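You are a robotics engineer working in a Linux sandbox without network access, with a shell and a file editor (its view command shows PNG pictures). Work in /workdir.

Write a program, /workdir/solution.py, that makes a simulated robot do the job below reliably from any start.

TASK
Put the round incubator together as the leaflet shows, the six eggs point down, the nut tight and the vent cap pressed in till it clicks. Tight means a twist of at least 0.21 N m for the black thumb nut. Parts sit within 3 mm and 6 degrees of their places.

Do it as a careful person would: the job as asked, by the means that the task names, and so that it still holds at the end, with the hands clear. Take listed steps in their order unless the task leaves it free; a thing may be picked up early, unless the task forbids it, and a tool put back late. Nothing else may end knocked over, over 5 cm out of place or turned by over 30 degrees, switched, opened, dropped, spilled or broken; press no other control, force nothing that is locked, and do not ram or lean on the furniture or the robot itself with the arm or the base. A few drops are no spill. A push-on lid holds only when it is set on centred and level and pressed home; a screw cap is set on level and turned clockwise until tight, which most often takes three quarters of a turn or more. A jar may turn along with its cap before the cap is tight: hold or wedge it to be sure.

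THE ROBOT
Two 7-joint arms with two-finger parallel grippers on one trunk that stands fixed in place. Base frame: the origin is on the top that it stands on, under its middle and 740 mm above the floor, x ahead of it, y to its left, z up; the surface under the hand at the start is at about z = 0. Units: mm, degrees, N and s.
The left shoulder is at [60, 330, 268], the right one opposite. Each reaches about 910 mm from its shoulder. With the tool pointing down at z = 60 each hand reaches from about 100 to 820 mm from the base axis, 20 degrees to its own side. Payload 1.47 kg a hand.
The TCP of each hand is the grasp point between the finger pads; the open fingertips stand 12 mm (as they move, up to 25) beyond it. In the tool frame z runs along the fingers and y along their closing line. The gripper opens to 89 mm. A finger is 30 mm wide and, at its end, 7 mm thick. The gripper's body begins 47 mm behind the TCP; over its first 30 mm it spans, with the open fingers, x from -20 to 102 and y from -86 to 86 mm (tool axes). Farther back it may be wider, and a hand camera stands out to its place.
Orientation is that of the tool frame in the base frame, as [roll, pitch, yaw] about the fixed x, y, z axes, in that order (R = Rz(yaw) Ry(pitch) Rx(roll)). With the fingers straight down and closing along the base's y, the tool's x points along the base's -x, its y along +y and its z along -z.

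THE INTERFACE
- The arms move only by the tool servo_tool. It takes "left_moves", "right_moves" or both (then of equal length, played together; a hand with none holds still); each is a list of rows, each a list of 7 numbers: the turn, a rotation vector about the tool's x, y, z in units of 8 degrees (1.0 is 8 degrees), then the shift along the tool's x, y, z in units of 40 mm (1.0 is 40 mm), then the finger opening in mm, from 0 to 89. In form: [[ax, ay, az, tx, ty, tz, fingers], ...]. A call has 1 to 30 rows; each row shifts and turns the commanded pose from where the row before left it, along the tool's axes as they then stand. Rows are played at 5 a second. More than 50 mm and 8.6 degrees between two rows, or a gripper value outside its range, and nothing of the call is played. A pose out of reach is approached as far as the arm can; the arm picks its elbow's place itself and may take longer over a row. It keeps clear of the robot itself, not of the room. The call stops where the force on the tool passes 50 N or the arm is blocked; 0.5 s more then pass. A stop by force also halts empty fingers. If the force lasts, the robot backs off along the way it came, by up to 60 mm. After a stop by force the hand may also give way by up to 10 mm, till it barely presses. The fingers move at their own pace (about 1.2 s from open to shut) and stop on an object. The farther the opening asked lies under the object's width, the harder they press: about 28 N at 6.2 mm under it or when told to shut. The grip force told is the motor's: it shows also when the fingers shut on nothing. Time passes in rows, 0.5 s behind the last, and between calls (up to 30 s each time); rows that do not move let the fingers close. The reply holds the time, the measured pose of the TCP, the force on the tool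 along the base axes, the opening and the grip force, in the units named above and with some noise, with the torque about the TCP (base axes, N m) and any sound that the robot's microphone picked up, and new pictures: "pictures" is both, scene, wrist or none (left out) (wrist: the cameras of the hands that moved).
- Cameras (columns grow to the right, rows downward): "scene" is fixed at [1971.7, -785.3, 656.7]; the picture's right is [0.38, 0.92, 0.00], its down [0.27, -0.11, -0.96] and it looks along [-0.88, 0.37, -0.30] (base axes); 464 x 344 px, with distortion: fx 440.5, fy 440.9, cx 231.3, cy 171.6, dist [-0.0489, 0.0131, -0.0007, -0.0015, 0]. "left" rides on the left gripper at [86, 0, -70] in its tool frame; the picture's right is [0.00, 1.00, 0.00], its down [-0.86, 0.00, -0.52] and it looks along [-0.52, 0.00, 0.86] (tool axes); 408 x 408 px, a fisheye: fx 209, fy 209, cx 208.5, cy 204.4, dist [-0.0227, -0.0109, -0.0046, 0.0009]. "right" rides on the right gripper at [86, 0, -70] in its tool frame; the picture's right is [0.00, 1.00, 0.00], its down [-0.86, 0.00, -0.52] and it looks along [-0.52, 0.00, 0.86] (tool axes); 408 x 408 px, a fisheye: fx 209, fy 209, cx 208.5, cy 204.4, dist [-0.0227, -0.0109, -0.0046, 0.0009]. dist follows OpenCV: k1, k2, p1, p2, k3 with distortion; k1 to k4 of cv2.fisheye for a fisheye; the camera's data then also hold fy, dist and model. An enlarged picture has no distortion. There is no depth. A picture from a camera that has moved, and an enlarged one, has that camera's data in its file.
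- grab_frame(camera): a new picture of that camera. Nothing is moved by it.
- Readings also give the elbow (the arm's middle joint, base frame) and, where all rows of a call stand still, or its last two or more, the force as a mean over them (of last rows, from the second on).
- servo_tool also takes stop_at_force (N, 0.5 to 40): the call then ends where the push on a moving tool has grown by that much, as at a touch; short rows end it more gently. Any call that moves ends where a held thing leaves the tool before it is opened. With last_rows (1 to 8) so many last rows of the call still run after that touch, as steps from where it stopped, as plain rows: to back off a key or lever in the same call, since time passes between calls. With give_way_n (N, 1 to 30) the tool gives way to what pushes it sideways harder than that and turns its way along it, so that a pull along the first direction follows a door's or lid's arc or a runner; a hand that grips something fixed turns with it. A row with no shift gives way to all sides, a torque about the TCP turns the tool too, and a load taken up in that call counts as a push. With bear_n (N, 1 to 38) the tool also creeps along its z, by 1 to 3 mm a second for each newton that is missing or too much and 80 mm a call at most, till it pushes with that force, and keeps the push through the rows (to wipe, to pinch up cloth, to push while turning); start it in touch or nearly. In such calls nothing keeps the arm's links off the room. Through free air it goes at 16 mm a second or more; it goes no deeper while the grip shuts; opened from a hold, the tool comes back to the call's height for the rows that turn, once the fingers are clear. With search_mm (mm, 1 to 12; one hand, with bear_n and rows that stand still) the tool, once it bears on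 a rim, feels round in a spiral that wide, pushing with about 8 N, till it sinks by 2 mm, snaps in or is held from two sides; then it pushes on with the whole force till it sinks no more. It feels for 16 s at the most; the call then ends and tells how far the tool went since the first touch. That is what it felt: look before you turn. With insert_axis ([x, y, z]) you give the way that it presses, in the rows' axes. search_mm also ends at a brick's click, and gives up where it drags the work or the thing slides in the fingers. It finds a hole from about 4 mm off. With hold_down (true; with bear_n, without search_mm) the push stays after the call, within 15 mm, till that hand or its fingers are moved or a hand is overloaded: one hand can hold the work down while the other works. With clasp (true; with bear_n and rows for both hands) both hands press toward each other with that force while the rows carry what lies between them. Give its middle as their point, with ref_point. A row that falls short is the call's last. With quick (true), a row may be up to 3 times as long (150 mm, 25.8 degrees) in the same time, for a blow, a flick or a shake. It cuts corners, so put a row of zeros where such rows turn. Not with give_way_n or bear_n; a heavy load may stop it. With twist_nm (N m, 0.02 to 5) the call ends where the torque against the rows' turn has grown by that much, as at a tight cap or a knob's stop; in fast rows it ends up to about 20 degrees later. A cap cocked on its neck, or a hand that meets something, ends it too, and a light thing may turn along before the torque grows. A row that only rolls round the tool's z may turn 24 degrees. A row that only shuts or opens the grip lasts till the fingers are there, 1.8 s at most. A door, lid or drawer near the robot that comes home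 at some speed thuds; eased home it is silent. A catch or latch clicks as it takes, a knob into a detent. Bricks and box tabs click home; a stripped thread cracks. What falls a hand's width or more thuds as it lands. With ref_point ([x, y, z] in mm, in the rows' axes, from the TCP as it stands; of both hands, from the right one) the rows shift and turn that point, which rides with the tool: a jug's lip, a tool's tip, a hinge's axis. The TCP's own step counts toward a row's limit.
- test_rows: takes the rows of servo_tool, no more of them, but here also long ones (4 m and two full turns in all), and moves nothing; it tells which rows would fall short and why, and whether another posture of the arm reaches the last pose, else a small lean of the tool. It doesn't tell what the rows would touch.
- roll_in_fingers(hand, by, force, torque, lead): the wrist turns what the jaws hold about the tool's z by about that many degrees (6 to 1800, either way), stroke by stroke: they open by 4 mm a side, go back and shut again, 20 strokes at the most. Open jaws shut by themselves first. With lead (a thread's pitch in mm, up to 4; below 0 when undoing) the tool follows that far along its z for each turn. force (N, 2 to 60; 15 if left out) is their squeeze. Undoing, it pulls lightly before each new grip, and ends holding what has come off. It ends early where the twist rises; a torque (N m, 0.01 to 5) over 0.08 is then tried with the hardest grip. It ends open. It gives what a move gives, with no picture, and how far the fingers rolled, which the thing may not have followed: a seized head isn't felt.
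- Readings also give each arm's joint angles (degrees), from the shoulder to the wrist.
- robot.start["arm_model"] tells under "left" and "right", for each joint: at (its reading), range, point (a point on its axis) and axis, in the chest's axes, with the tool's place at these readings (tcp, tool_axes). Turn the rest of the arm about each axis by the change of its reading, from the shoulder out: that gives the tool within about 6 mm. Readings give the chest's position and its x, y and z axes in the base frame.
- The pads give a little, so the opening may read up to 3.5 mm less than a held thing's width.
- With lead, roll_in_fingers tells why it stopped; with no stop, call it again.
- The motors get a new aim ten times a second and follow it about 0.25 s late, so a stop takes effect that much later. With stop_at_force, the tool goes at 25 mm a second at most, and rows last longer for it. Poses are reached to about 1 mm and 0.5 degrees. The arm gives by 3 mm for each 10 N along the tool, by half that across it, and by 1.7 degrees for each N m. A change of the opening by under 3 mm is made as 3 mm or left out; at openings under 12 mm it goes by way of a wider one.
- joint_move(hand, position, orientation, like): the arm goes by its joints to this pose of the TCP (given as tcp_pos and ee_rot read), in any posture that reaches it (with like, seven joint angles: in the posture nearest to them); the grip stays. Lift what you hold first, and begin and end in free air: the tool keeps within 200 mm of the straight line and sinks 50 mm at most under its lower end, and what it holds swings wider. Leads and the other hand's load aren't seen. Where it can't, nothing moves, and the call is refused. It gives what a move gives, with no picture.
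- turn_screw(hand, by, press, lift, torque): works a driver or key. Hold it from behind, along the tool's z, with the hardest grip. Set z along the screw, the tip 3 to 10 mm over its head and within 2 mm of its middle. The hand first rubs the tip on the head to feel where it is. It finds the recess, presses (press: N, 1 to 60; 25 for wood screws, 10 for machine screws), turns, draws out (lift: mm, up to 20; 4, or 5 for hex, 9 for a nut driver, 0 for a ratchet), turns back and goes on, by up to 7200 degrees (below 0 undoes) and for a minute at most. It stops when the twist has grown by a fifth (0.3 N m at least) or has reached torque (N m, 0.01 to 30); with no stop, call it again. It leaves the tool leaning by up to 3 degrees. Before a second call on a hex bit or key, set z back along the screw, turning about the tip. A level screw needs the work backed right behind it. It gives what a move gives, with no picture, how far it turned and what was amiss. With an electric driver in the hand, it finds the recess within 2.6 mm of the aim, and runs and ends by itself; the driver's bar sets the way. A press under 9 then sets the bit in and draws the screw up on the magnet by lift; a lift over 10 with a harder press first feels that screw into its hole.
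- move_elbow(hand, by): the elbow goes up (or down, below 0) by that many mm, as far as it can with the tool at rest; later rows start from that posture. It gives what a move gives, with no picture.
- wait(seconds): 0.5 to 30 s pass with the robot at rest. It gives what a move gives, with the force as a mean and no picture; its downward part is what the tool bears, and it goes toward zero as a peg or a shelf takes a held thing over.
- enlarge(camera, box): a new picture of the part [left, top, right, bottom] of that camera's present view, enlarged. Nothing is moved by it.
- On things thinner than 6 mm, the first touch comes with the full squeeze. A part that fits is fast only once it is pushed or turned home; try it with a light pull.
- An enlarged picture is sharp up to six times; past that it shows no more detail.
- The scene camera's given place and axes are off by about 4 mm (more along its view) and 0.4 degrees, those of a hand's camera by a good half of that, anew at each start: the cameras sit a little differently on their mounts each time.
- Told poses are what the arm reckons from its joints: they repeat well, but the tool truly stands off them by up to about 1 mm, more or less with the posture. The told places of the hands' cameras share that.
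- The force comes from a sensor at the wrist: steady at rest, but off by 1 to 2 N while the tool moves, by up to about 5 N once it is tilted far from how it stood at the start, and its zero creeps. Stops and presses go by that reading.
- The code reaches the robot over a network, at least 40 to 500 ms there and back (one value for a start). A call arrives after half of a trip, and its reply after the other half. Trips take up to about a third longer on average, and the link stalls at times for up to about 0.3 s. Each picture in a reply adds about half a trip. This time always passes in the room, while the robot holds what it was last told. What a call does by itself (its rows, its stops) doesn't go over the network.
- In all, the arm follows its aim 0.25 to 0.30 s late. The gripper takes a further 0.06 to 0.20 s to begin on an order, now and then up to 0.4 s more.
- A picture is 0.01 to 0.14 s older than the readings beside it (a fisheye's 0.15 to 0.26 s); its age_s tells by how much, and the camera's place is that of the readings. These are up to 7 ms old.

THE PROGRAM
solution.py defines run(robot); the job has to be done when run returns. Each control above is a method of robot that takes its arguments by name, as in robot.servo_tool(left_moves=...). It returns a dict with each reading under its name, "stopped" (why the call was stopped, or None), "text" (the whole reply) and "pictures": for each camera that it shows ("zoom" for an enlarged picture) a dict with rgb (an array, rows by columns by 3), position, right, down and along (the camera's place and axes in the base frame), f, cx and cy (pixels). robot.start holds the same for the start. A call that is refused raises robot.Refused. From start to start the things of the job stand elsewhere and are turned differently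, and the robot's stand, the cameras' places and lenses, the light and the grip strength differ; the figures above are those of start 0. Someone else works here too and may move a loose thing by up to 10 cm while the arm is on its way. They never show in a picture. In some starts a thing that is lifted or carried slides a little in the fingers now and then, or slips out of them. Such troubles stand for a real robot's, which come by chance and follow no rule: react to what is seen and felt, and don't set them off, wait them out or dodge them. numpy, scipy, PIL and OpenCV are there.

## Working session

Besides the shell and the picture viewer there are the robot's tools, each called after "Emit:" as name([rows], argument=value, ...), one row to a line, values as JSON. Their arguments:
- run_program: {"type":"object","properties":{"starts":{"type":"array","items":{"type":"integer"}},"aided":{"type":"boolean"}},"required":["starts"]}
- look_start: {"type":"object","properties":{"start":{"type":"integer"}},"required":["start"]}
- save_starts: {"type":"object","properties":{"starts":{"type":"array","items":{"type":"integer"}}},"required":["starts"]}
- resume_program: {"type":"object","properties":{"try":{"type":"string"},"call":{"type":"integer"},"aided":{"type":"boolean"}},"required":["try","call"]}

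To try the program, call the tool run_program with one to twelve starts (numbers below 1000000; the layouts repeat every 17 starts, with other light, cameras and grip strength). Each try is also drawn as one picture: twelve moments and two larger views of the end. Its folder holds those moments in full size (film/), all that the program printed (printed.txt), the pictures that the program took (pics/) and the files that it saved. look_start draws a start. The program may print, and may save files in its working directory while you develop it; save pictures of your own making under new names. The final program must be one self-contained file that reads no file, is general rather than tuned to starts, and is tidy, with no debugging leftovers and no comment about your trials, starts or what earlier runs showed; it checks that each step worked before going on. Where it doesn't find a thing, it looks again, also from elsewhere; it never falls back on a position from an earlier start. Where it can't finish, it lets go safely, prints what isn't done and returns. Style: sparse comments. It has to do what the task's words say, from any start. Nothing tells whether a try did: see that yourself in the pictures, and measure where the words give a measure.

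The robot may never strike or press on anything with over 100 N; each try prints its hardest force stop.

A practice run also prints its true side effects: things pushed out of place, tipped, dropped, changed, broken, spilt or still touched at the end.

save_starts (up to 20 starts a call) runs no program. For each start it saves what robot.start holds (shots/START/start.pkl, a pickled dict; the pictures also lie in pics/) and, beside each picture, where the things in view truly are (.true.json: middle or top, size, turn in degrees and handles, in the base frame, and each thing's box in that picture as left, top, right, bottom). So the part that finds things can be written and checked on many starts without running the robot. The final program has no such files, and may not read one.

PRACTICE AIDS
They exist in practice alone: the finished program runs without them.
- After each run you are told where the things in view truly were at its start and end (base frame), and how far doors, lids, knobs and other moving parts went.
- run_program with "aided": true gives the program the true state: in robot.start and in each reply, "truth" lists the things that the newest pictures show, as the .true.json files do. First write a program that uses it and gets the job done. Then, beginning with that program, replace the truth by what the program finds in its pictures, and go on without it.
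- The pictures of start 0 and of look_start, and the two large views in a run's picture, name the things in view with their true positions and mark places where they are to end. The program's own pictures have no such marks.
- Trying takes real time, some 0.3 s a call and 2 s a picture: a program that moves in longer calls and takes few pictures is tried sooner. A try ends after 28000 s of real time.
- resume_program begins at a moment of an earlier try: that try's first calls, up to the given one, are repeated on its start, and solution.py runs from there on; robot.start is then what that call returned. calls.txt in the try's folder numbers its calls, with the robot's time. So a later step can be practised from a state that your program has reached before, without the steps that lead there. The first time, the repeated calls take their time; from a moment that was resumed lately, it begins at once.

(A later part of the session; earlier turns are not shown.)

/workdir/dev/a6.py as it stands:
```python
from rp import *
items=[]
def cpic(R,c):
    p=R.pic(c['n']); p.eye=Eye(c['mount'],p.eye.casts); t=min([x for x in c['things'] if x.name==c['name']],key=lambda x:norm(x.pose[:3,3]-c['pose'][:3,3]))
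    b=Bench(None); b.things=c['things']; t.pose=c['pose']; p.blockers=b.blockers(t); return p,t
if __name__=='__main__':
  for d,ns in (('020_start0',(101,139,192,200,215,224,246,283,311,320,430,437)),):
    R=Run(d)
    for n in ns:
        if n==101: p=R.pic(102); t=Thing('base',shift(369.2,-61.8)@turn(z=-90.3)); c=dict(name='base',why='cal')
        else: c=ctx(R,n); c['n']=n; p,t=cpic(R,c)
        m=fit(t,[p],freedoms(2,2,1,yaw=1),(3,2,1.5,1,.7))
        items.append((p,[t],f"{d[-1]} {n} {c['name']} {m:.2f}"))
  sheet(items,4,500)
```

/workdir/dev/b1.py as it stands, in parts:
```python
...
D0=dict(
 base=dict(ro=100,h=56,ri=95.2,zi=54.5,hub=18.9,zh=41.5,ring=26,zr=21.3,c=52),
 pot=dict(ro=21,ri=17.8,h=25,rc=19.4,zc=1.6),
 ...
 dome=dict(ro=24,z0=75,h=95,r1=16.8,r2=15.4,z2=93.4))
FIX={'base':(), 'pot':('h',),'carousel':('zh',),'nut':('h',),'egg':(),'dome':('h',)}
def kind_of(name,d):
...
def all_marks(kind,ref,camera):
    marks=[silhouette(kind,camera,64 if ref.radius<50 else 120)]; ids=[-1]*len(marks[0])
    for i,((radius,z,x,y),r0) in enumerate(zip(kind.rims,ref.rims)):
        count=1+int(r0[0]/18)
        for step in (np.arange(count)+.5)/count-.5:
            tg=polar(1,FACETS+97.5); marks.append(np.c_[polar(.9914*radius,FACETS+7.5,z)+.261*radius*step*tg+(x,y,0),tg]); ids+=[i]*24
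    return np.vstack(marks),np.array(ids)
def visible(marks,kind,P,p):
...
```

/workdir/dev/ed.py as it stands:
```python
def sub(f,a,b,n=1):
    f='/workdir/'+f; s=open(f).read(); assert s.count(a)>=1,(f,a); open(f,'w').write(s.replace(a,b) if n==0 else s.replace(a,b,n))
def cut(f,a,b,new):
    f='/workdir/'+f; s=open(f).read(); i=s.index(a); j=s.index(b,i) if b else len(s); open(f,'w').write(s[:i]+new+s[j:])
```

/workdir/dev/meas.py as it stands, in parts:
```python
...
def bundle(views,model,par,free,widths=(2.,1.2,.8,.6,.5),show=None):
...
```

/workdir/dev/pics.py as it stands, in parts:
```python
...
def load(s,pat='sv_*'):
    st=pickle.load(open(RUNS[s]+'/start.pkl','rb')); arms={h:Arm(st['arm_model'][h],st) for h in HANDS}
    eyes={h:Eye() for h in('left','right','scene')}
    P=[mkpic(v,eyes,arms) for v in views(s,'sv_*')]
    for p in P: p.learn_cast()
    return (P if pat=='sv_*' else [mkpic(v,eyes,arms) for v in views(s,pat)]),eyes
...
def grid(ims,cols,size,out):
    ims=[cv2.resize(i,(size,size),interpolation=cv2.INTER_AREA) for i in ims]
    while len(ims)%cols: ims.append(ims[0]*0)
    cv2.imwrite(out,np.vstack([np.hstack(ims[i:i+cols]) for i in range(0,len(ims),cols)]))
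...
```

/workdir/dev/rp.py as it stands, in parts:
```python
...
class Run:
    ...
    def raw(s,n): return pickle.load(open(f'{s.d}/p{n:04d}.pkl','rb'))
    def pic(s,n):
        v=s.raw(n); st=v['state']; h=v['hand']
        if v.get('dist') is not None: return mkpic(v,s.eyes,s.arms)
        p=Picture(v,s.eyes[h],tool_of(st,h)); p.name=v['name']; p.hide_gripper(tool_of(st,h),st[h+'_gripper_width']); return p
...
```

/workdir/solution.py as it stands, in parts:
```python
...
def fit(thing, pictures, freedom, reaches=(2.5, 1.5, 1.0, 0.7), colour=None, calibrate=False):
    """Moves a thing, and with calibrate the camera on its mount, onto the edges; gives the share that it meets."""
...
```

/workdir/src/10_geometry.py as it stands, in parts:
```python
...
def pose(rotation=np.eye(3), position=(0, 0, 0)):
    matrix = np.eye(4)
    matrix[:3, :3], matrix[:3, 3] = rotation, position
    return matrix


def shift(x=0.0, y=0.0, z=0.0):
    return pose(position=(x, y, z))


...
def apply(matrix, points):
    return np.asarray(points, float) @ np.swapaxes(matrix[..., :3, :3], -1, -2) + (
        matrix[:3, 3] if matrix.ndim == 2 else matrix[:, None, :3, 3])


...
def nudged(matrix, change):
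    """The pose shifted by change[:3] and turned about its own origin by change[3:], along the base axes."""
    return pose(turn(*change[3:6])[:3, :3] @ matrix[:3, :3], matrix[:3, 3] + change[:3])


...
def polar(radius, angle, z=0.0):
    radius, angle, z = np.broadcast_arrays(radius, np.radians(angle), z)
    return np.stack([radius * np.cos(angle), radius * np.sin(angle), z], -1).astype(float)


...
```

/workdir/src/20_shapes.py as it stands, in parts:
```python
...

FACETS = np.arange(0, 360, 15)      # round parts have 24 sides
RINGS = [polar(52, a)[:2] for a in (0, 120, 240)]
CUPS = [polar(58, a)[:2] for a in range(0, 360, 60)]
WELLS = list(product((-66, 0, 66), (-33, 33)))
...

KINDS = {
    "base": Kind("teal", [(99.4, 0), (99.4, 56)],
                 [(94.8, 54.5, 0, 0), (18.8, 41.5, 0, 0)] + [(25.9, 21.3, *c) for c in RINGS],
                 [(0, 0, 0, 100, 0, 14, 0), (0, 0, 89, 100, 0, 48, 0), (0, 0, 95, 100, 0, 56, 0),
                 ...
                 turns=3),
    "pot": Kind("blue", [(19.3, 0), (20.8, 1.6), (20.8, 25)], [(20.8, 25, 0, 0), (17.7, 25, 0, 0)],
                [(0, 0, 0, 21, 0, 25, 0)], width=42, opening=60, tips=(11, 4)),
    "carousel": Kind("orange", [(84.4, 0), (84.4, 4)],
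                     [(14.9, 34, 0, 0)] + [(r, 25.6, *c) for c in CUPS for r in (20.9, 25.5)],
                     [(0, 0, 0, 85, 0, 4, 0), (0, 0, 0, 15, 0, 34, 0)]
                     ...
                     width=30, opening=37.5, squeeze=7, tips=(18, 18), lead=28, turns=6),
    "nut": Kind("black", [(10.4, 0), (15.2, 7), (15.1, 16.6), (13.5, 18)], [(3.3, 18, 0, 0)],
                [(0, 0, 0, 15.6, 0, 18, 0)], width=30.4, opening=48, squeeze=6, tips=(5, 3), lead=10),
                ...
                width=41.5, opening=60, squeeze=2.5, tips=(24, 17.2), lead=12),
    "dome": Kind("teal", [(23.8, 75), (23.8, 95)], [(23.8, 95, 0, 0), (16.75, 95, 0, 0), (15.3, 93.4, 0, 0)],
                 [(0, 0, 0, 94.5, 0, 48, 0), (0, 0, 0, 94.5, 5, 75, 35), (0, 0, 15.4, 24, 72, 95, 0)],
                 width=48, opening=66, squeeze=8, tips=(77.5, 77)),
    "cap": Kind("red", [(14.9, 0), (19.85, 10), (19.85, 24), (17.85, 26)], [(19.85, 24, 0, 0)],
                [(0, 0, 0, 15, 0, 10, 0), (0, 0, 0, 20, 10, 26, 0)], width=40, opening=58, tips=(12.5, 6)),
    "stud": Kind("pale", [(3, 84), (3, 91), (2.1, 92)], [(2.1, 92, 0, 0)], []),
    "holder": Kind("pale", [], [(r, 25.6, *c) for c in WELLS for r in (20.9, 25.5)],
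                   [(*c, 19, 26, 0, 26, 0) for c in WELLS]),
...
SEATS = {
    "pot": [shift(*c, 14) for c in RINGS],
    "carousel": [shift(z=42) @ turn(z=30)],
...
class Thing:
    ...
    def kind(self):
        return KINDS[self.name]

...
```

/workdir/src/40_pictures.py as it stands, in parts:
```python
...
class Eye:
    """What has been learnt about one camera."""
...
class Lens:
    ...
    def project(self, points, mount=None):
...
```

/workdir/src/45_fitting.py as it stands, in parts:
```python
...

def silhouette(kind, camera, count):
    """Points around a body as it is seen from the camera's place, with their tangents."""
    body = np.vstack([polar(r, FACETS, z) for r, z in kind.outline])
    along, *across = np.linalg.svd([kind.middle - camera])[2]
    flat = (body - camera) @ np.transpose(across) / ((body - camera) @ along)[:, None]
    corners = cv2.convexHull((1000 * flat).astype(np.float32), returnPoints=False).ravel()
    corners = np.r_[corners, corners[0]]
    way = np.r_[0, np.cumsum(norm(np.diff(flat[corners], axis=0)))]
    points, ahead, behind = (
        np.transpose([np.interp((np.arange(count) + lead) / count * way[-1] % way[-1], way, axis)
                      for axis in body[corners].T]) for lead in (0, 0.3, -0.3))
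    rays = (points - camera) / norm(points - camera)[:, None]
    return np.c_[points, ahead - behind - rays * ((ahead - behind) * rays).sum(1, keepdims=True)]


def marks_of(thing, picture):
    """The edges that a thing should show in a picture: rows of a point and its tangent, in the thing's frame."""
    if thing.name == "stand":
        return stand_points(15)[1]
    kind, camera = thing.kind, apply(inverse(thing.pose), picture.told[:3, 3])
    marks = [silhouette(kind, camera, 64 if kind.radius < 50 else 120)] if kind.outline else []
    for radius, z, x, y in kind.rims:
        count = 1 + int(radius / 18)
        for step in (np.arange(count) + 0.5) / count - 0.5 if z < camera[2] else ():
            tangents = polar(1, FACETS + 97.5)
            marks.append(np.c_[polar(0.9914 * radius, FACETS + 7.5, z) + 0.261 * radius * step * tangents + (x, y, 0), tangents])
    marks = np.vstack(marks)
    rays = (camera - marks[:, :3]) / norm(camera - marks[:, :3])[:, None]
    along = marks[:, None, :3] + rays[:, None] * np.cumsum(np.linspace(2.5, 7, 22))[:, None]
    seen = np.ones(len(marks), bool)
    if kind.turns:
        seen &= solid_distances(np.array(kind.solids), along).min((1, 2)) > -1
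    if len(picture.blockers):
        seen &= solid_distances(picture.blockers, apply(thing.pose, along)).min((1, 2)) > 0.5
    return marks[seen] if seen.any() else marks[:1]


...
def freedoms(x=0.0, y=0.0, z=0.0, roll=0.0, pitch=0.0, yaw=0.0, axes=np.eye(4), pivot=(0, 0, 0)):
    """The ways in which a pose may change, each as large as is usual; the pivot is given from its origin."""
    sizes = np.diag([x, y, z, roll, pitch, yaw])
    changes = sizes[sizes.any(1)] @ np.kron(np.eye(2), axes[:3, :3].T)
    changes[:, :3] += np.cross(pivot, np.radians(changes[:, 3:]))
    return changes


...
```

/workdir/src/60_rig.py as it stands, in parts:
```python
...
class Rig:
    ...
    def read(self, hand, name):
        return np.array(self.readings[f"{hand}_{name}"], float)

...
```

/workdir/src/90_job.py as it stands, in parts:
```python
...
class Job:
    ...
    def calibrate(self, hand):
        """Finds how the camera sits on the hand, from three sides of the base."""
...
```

View /tmp/a.png

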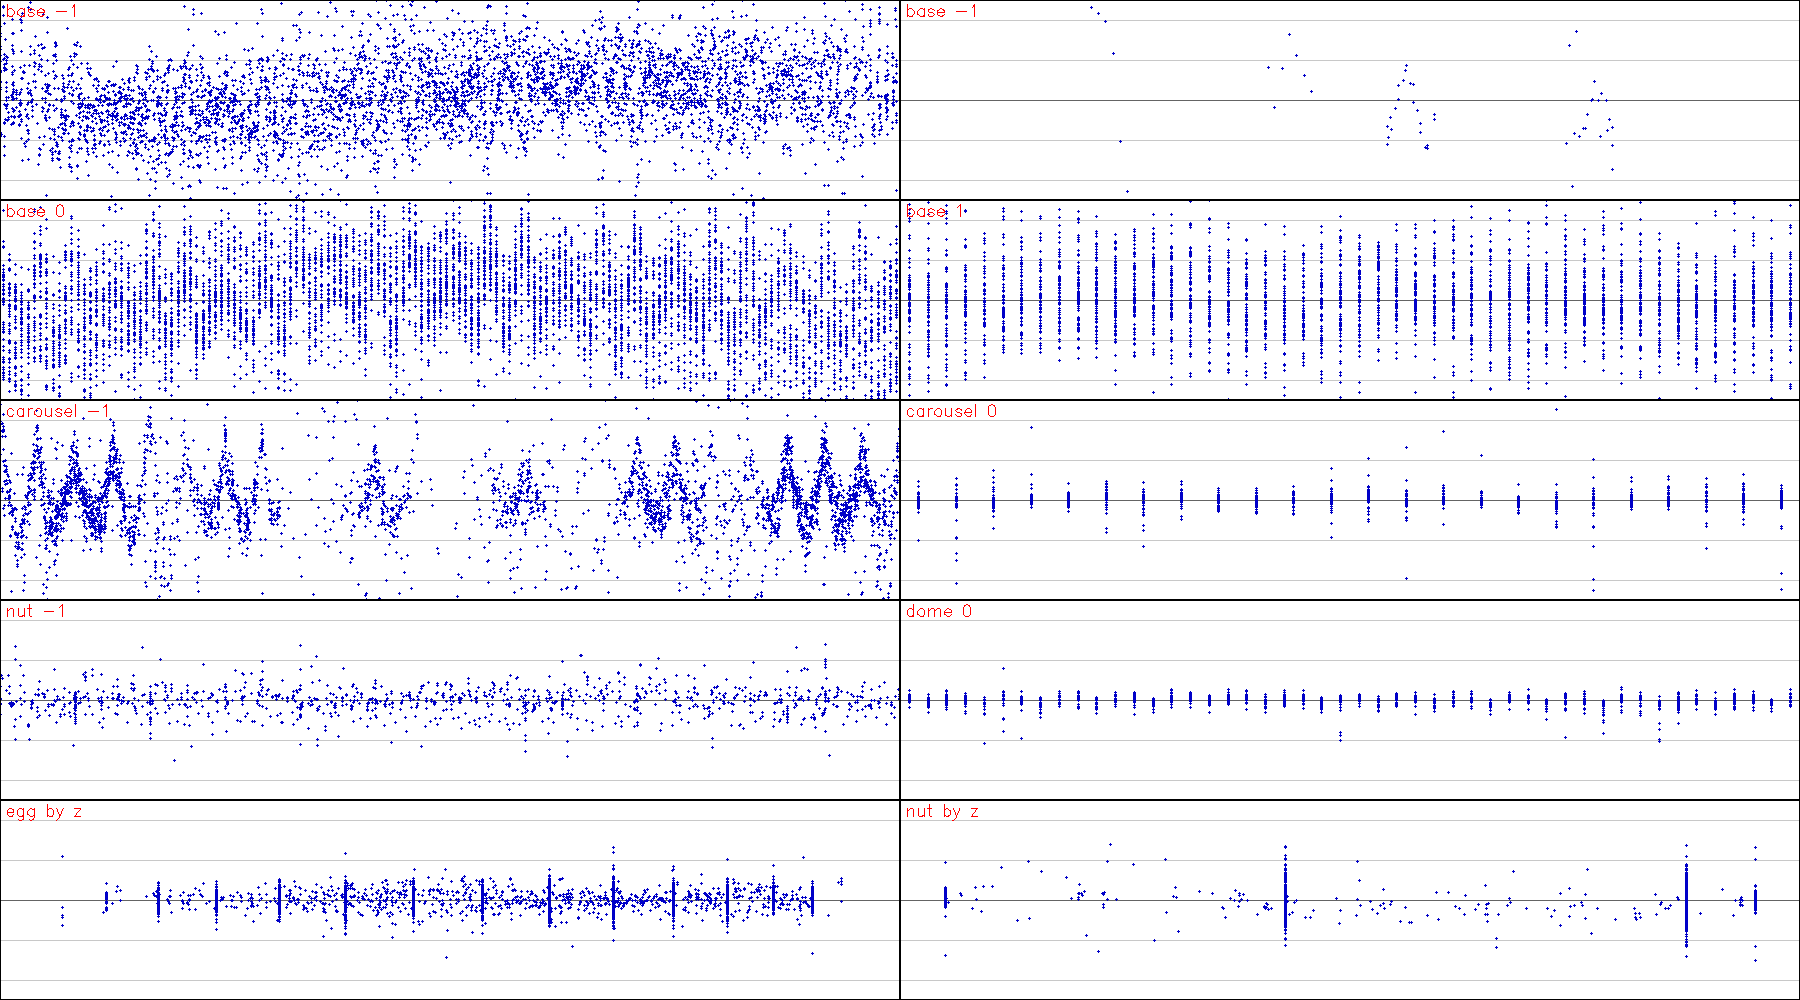

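```bash
cd /workdir/dev; python -c "
from a6 import *
R=Run('020_start3')
import re
print(re.findall(r'#(\d+) calibrate.*',R.log)); print(R.nums[:40])
ims=[]
ns=[n for n in R.nums if R.raw(n).get('dist') is None][:8]
for n in (ns[1],ns[4]):
    v=R.raw(n); print(n,v['rgb'].shape,v['f']); ims.append(v['rgb'][...,::-1])
grid(ims,2,950,'/tmp/a.png')
"
```

```text
['54', '69']
[7, 10, 13, 16, 19, 22, 26, 29, 32, 35, 38, 41, 45, 46, 49, 50, 53, 54, 60, 61, 64, 65, 68, 69, 74, 77, 83, 86, 89, 90, 99, 104, 107, 110, 111, 120, 126, 129, 132, 144]
50 (408, 408, 3) 520.3
65 (408, 408, 3) 511.0
```

View /tmp/a.png

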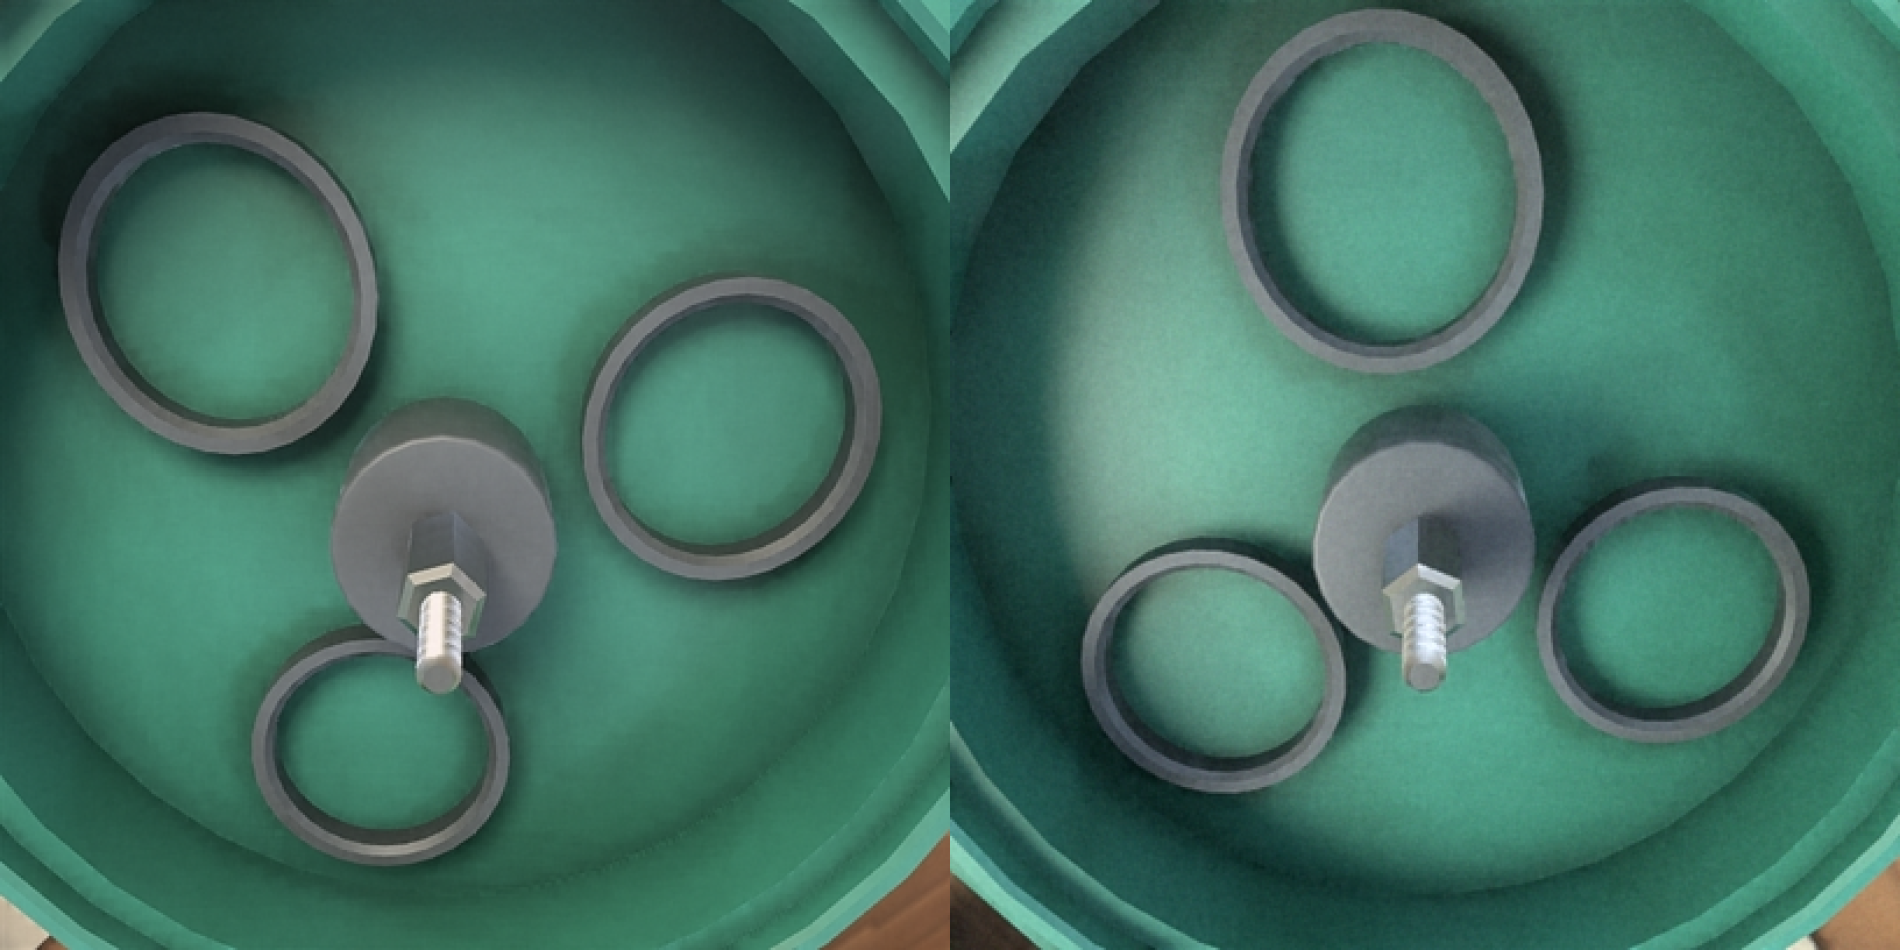

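```bash
cd /workdir/dev; cat > b3.py <<'EOF'
from a6 import *
D,mounts,groups,obs=pickle.load(open('/tmp/bundle.pkl','rb'))
ims=[]; Rs={}
def unwrap(p,P,z,r0,r1):
    a,r=np.meshgrid(np.arange(0,360,.2),np.arange(r1,r0,-.125)); px=p.project(apply(P,polar(r,a,z)))
    im=cv2.remap(p.data['rgb'][...,::-1].copy(),px.astype(np.float32),None,cv2.INTER_CUBIC)
    for x in range(0,360,15): cv2.line(im,(x*5,0),(x*5,8),(0,0,255))
    for v in range(int(r0)+1,int(r1)):
        if v%5==0:
            for x in range(0,1800,75): cv2.line(im,(x,int((r1-v)*8)),(x+4,int((r1-v)*8)),(255,0,255))
    return im
k=0
for o in obs:
    g=groups[o['g']]
    if g['name']==sys.argv[1] and g['why'] in sys.argv[5:]:
        k+=1
        if k%3: continue
        R=Rs.setdefault(g['d'],None) or Run(g['d']); Rs[g['d']]=R; p=R.pic(int(o['n'])); p.eye=Eye(mounts[o['key']],[])
        ims.append(unwrap(p,nudged(g['P'],g['v']),*map(float,sys.argv[2:5])))
cv2.imwrite('/tmp/a.png',np.vstack(ims[:7]))
EOF
python b3.py base 56 86 106 check_base
```

```text
(no output)
```

View /tmp/a.png

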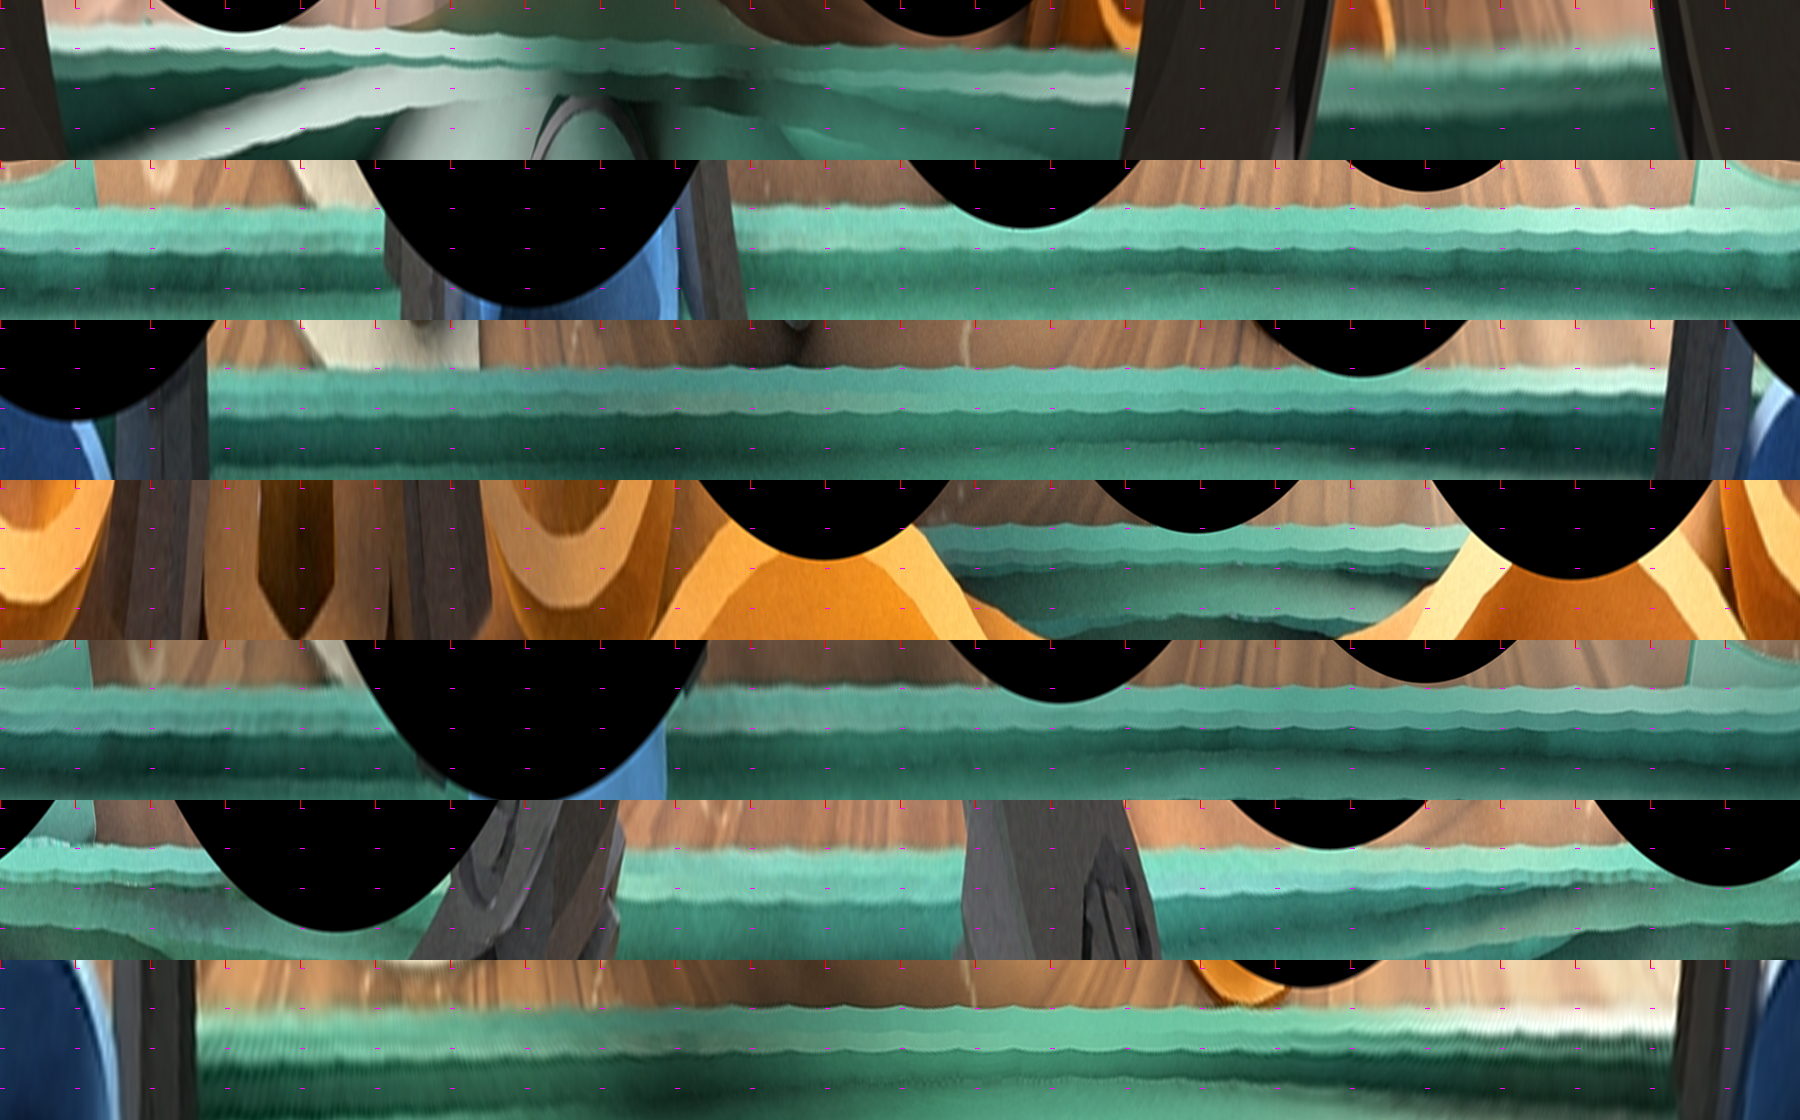

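```bash
cd /workdir/dev; python b3.py carousel 4 76 96 locate check_hold; cp /tmp/a.png /tmp/b.png
python - <<'EOF'
from ed import *
sub('src/20_shapes.py','FACETS = np.arange(0, 360, 15)      # round parts have 24 sides\n','')
cut('src/45_fitting.py','def silhouette','    along, *across','''def polygon(radius, z):
    """The corners of a round part's section."""
    return polar(radius, np.linspace(0, 360, 32 if radius > 50 else 24, endpoint=False), z)


def rim_marks(radius, z, x, y):
    corners = polygon(radius, z) + (x, y, 0)
    sides, count = np.roll(corners, -1, 0) - corners, 1 + int(radius / 20)
    return np.vstack([np.c_[corners + sides * (i + 0.5) / count, sides] for i in range(count)])


def silhouette(kind, camera, count):
    """Points around a body as it is seen from the camera's place, with their tangents."""
    body = np.vstack([polygon(*section) for section in kind.outline])
''')
cut('src/45_fitting.py','    for radius, z, x, y in kind.rims:','    rays = (camera','''    marks = np.vstack(marks + [rim_marks(*rim) for rim in kind.rims])
''')
s=open('b1.py').read()
i=s.index('        count=1+int(r0'); j=s.index('    return np.vstack(marks),np.array(ids)')
s=s[:i]+'''        corners=polygon(radius,z)+(x,y,0); sides,count=np.roll(corners,-1,0)-corners,1+int(r0[0]/20)
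        m=np.vstack([np.c_[corners+sides*(k+.5)/count,sides] for k in range(count)]); marks.append(m); ids+=[i]*len(m)
'''+s[j:]
s=s.replace("base=dict(ro=100,h=56,ri=95.2,zi=54.5,hub=18.9,zh=41.5,ring=26,zr=21.3,c=52)","base=dict(ro=100,h=56,ri=95.6,zi=54.5,hub=19,zh=41.5,ring=26.2,zr=21.5,c=52)").replace("FIX={'base':()","FIX={'base':('c','h')")
open('b1.py','w').write(s)
EOF
python b1.py; python b2.py
```

```text
379 255
reach 1.5 share {'base': 0.7, 'pot': 0.89, 'carousel': 0.8, 'nut': 0.89, 'egg': 0.93, 'dome': 0.86}
reach 1 share {'base': 0.8, 'pot': 0.94, 'carousel': 0.91, 'nut': 0.92, 'egg': 0.96, 'dome': 0.95}
reach 0.7 share {'base': 0.78, 'pot': 0.91, 'carousel': 0.9, 'nut': 0.88, 'egg': 0.94, 'dome': 0.93}
reach 0.6 share {'base': 0.78, 'pot': 0.9, 'carousel': 0.9, 'nut': 0.86, 'egg': 0.92, 'dome': 0.92}
reach 0.5 share {'base': 0.78, 'pot': 0.88, 'carousel': 0.9, 'nut': 0.83, 'egg': 0.9, 'dome': 0.9}
base {'ro': (100.45, 0.03), 'h': (56.0, 0), 'ri': (95.89, 0.02), 'zi': (54.37, 0.04), 'hub': (18.81, 0.02), 'zh': (41.13, 0.07), 'ring': (26.15, 0.01), 'zr': (21.5, 0.04), 'c': (52.0, 0)}
pot {'ro': (21.08, 0.01), 'ri': (18.0, 0.01), 'h': (25.0, 0), 'rc': (19.4, 1.0), 'zc': (1.22, 0.04)}
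carousel {'ro': (85.09, 0.03), 'zd': (4.07, 0.05), 'hub': (15.2, 0.02), 'zh': (34.0, 0), 'ci': (21.1, 0.01), 'co': (25.81, 0.01), 'zc': (26.0, 0.03), 'c': (58.02, 0.02)}
nut {'r0': (10.7, 0.04), 'r1': (15.31, 0.03), 'z1': (7.57, 0.09), 'r2': (15.28, 0.03), 'z2': (16.49, 0.06), 'r3': (13.63, 0.05), 'h': (18.0, 0), 'hole': (3.34, 0.01)}
egg {'a': (20.94, 0.02), 'k': (0.132, 0.0), 'k2': (-0.007, 0.0), 'z': (26.28, 0.11), 'b': (28.71, 0.06)}
dome {'ro': (24.1, 0.01), 'z0': (74.89, 0.04), 'h': (95.0, 0), 'r1': (17.06, 0.01), 'r2': (15.55, 0.01), 'z2': (93.47, 0.02)}
('020_start0', 'right') [-0.74  1.42  0.89  0.06 -0.06 -0.04] -> [ 0.53  0.3  -1.01 -0.04 -0.08  0.43]
('020_start0', 'left') [-1.19 -0.3   2.34 -0.18 -0.11  0.09] -> [-0.32  0.16 -1.46  0.06  0.17 -0.04]
('020_start2', 'right') [ 1.54  0.44  0.7  -0.22  0.06  0.04] -> [-0.68  0.91 -1.63  0.33  0.28 -0.32]
('020_start2', 'left') [-2.29  0.04  0.42  0.28 -0.08  0.  ] -> [-0.25 -0.11 -1.95 -0.02  0.18  0.06]
('020_start3', 'right') [-1.03  1.51  3.56 -0.11 -0.16  0.02] -> [ 1.01  0.14 -0.95  0.06 -0.2  -0.04]
('020_start3', 'left') [-0.43  0.14  0.66  0.01 -0.21 -0.02] -> [ 0.33 -0.19 -1.42 -0.03  0.02 -0.02]
('020_start4', 'right') [-2.87  1.72 -0.43 -0.14 -0.17 -0.05] -> [-0.05  0.01 -1.29  0.13  0.11 -0.38]
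('020_start4', 'left') [-2.67 -0.74  3.41 -0.01 -0.14  0.03] -> [ 0.13  0.18 -1.49  0.04  0.07  0.09]
('020_start8', 'right') [-1.41 -1.38  3.47 -0.02  0.26  0.04] -> [-0.14 -0.17 -1.5  -0.05  0.12  0.05]
('020_start8', 'left') [-2.36  0.47  2.24 -0.22 -0.15  0.1 ] -> [ 0.71  0.75 -1.02  0.26 -0.09 -0.22]
('020_start12', 'right') [-0.25 -1.01 -1.9  -0.18 -0.04  0.02] -> [ 0.83  0.53 -1.69  0.21 -0.13 -0.19]
('020_start12', 'left') [ 0.12  1.48 -1.25 -0.11  0.07  0.01] -> [ 0.25  0.11 -1.54  0.06  0.03 -0.12]
('base', 'cal') 12 z 0.27 0.2
('pot', 'locate') 27 z 0.08 0.47
('pot', 'check_hold') 22 z 0.02 0.23
('base', 'check_base') 23 z -0.02 0.21
('pot', 'inspect') 18 z -0.67 0.12
('carousel', 'locate') 15 z -0.35 0.14
('carousel', 'check_hold') 8 z 0.41 0.2
('carousel', 'inspect') 4 z 0.16 0.11
('nut', 'locate') 5 z -0.04 0.43
('nut', 'check_hold') 9 z 0.41 0.16
('carousel', 'check_base') 23 z 0.15 0.16
('nut', 'inspect') 4 z 0.03 0.16
('egg', 'locate') 20 z -0.26 0.28
('egg', 'check_hold') 21 z 0.22 0.09
('egg', 'inspect') 23 z 0.03 0.08
('dome', 'locate') 9 z -0.35 0.35
('dome', 'check_hold') 12 z 0.23 0.02
```

View /tmp/a.png

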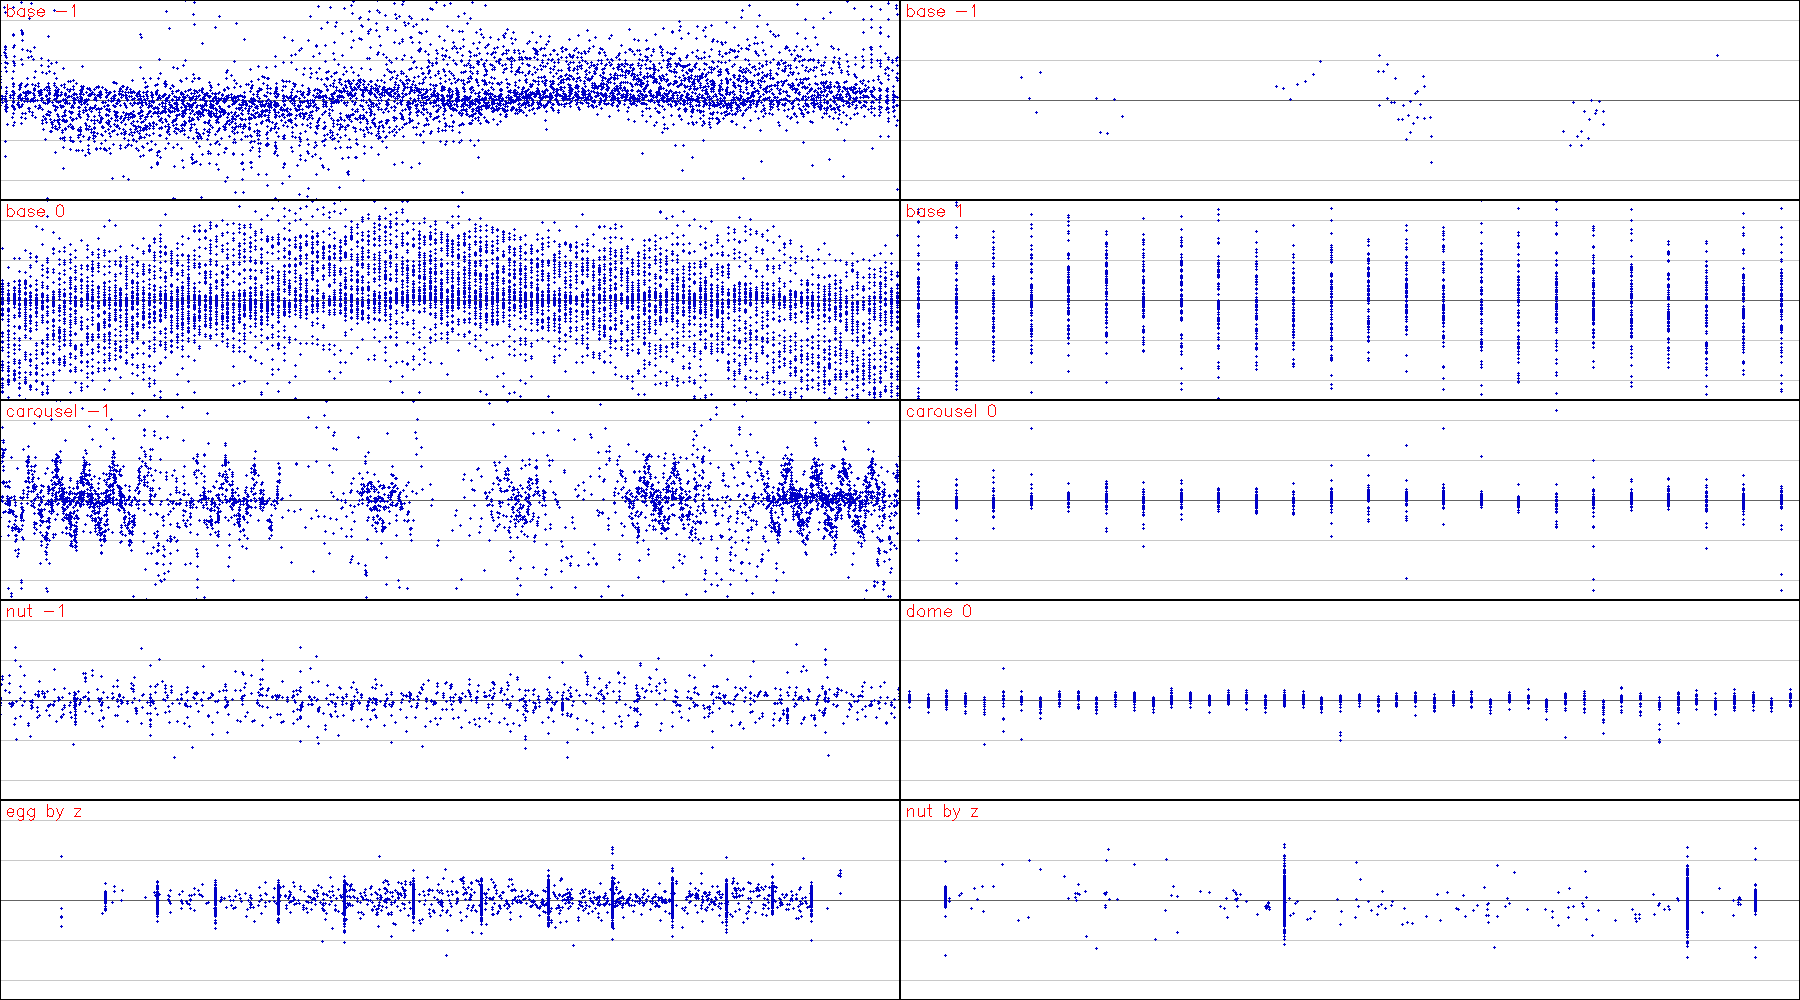

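```bash
cd /workdir/dev; python - <<'EOF'
from ed import *
cut('src/20_shapes.py','EGG = [','KINDS = {','''EGG = [(20.94 * np.sin(t) * (1 + 0.13 * np.cos(t)), max(0, 26.3 + 28.7 * np.cos(t))) for t in np.linspace(0.05, 2.83, 19)]

''')
S='src/20_shapes.py'
sub(S,'[(99.4, 0), (99.4, 56)]','[(100.3, 0), (100.3, 56)]')
sub(S,'[(94.8, 54.5, 0, 0), (18.8, 41.5, 0, 0)] + [(25.9, 21.3, *c) for c in RINGS]','[(95.85, 54.4, 0, 0), (18.8, 41.2, 0, 0)] + [(26.15, 21.5, *c) for c in RINGS]')
sub(S,'[(19.3, 0), (20.8, 1.6), (20.8, 25)], [(20.8, 25, 0, 0), (17.7, 25, 0, 0)]','[(19.4, 0), (21.08, 1.2), (21.08, 25)], [(21.08, 25, 0, 0), (18, 25, 0, 0)]')
sub(S,'[(84.4, 0), (84.4, 4)]','[(85.1, 0), (85.1, 4)]')
sub(S,'[(14.9, 34, 0, 0)] + [(r, 25.6, *c) for c in CUPS for r in (20.9, 25.5)]','[(15.2, 34, 0, 0)] + [(r, 26, *c) for c in CUPS for r in (21.1, 25.8)]')
sub(S,'[(10.4, 0), (15.2, 7), (15.1, 16.6), (13.5, 18)]','[(10.7, 0), (15.3, 7.55), (15.3, 16.5), (13.6, 18)]')
sub(S,'[(23.8, 75), (23.8, 95)], [(23.8, 95, 0, 0), (16.75, 95, 0, 0), (15.3, 93.4, 0, 0)]','[(24.1, 75), (24.1, 95)], [(24.1, 95, 0, 0), (17.05, 95, 0, 0), (15.55, 93.5, 0, 0)]')
sub(S,'[(14.9, 0), (19.85, 10), (19.85, 24), (17.85, 26)], [(19.85, 24, 0, 0)]','[(15, 0), (20.05, 10), (20.05, 24), (18, 26)], [(20.05, 24, 0, 0)]')
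sub(S,'[(r, 25.6, *c) for c in WELLS for r in (20.9, 25.5)]','[(r, 26, *c) for c in WELLS for r in (21.1, 25.8)]')
sub(S,'shift(*c, 14) for c in RINGS','shift(*c, 13.5) for c in RINGS')
EOF
cat > b4.py <<'EOF'
from a6 import *
D,mounts,groups,obs=pickle.load(open('/tmp/bundle.pkl','rb'))
E={k:[] for k in('both','zoom','frame')}
for gi,g in enumerate(groups):
    if g['why']!='cal': continue
    R=Run(g['d']); oo=[o for o in obs if o['g']==gi]; P=[R.pic(int(o['n'])) for o in oo]; h=oo[0]['key'][1]
    for mode in E:
        e=Eye(np.zeros(6),P[0].eye.casts)
        for p in P: p.eye=e
        base=Thing('base',g['P']@shift(2,2)); loose=freedoms(4,4,.4,yaw=3)
        fit(base,P,loose,(10,7,5,3,2),'teal',calibrate=True)
        Q=[p for p in P if mode=='both' or p.wide==(mode=='frame')]
        m=fit(base,Q,loose,(1.5,1,.7,.7),calibrate=True); E[mode].append(e.mount-mounts[g['d'],h])
        print(g['d'],h,mode,round(m,2),E[mode][-1],base.pose[:3,3]-nudged(g['P'],g['v'])[:3,3])
for k,v in E.items(): print(k,np.mean(v,0),np.std(v,0))
EOF
python b4.py | tail -22
```

```text
020_start3 left frame 0.82 [ 0.07 -0.28  0.41 -0.18 -0.12  0.04] [ 0.07  0.21 -0.31]
020_start4 right both 0.8 [ 0.2  -0.13  0.35 -0.13 -0.07  0.36] [ 0.01  0.02 -0.16]
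020_start4 right zoom 0.92 [ 0.   -0.07  0.24 -0.08  0.    0.34] [ 0.02 -0.02 -0.16]
020_start4 right frame 0.87 [ 0.38 -0.36  0.41 -0.31 -0.17  0.37] [ 0.06  0.09 -0.15]
020_start4 left both 0.8 [-0.08 -0.37  0.27 -0.08  0.01 -0.08] [-0.   -0.01 -0.17]
020_start4 left zoom 0.9 [-0.39 -0.5   0.09 -0.07  0.11 -0.08] [-0.03  0.02 -0.17]
020_start4 left frame 0.86 [ 0.2  -0.09  0.29 -0.1  -0.11 -0.1 ] [ 0.11  0.03 -0.16]
020_start8 right both 0.78 [ 0.75  0.35  0.62  0.09 -0.22  0.  ] [-0.    0.   -0.15]
020_start8 right zoom 0.85 [ 0.78  0.27  0.63  0.12 -0.19 -0.06] [-0.11  0.05 -0.14]
020_start8 right frame 0.84 [ 0.73  0.99  0.49  0.18 -0.28 -0.05] [ 0.02 -0.01 -0.14]
020_start8 left both 0.78 [-0.38 -0.35  0.   -0.16  0.09  0.26] [ 0.   -0.01 -0.07]
020_start8 left zoom 0.85 [-0.49 -0.35  0.07 -0.13  0.13  0.25] [-0.04 -0.01 -0.08]
020_start8 left frame 0.85 [-0.58 -0.84 -0.24 -0.36  0.09  0.16] [ 0.06 -0.05 -0.08]
020_start12 right both 0.67 [-0.22 -0.74  1.04 -0.25  0.05  0.21] [-0.    0.02 -0.97]
020_start12 right zoom 0.82 [-0.37 -0.64  0.85 -0.17  0.12  0.14] [-0.02 -0.11 -0.96]
020_start12 right frame 0.77 [-0.6   0.01  1.1  -0.18  0.08  0.13] [ 0.2   0.43 -0.96]
020_start12 left both 0.7 [-0.23  0.05  0.57 -0.02  0.05  0.12] [-0.   -0.01 -0.54]
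020_start12 left zoom 0.82 [-0.31  0.02  0.53 -0.02  0.09  0.18] [-0.05 -0.1  -0.58]
020_start12 left frame 0.76 [-0.13 -0.59  0.68 -0.24 -0.09  0.08] [ 0.02  0.31 -0.52]
both [ 0.13 -0.2   0.47 -0.07 -0.05  0.08] [0.55 0.38 0.33 0.13 0.15 0.2 ]
zoom [-0.02 -0.22  0.35 -0.05  0.02  0.07] [0.56 0.35 0.31 0.11 0.15 0.2 ]
frame [ 0.02 -0.22  0.43 -0.17 -0.1   0.04] [0.6  0.59 0.38 0.17 0.16 0.2 ]
```

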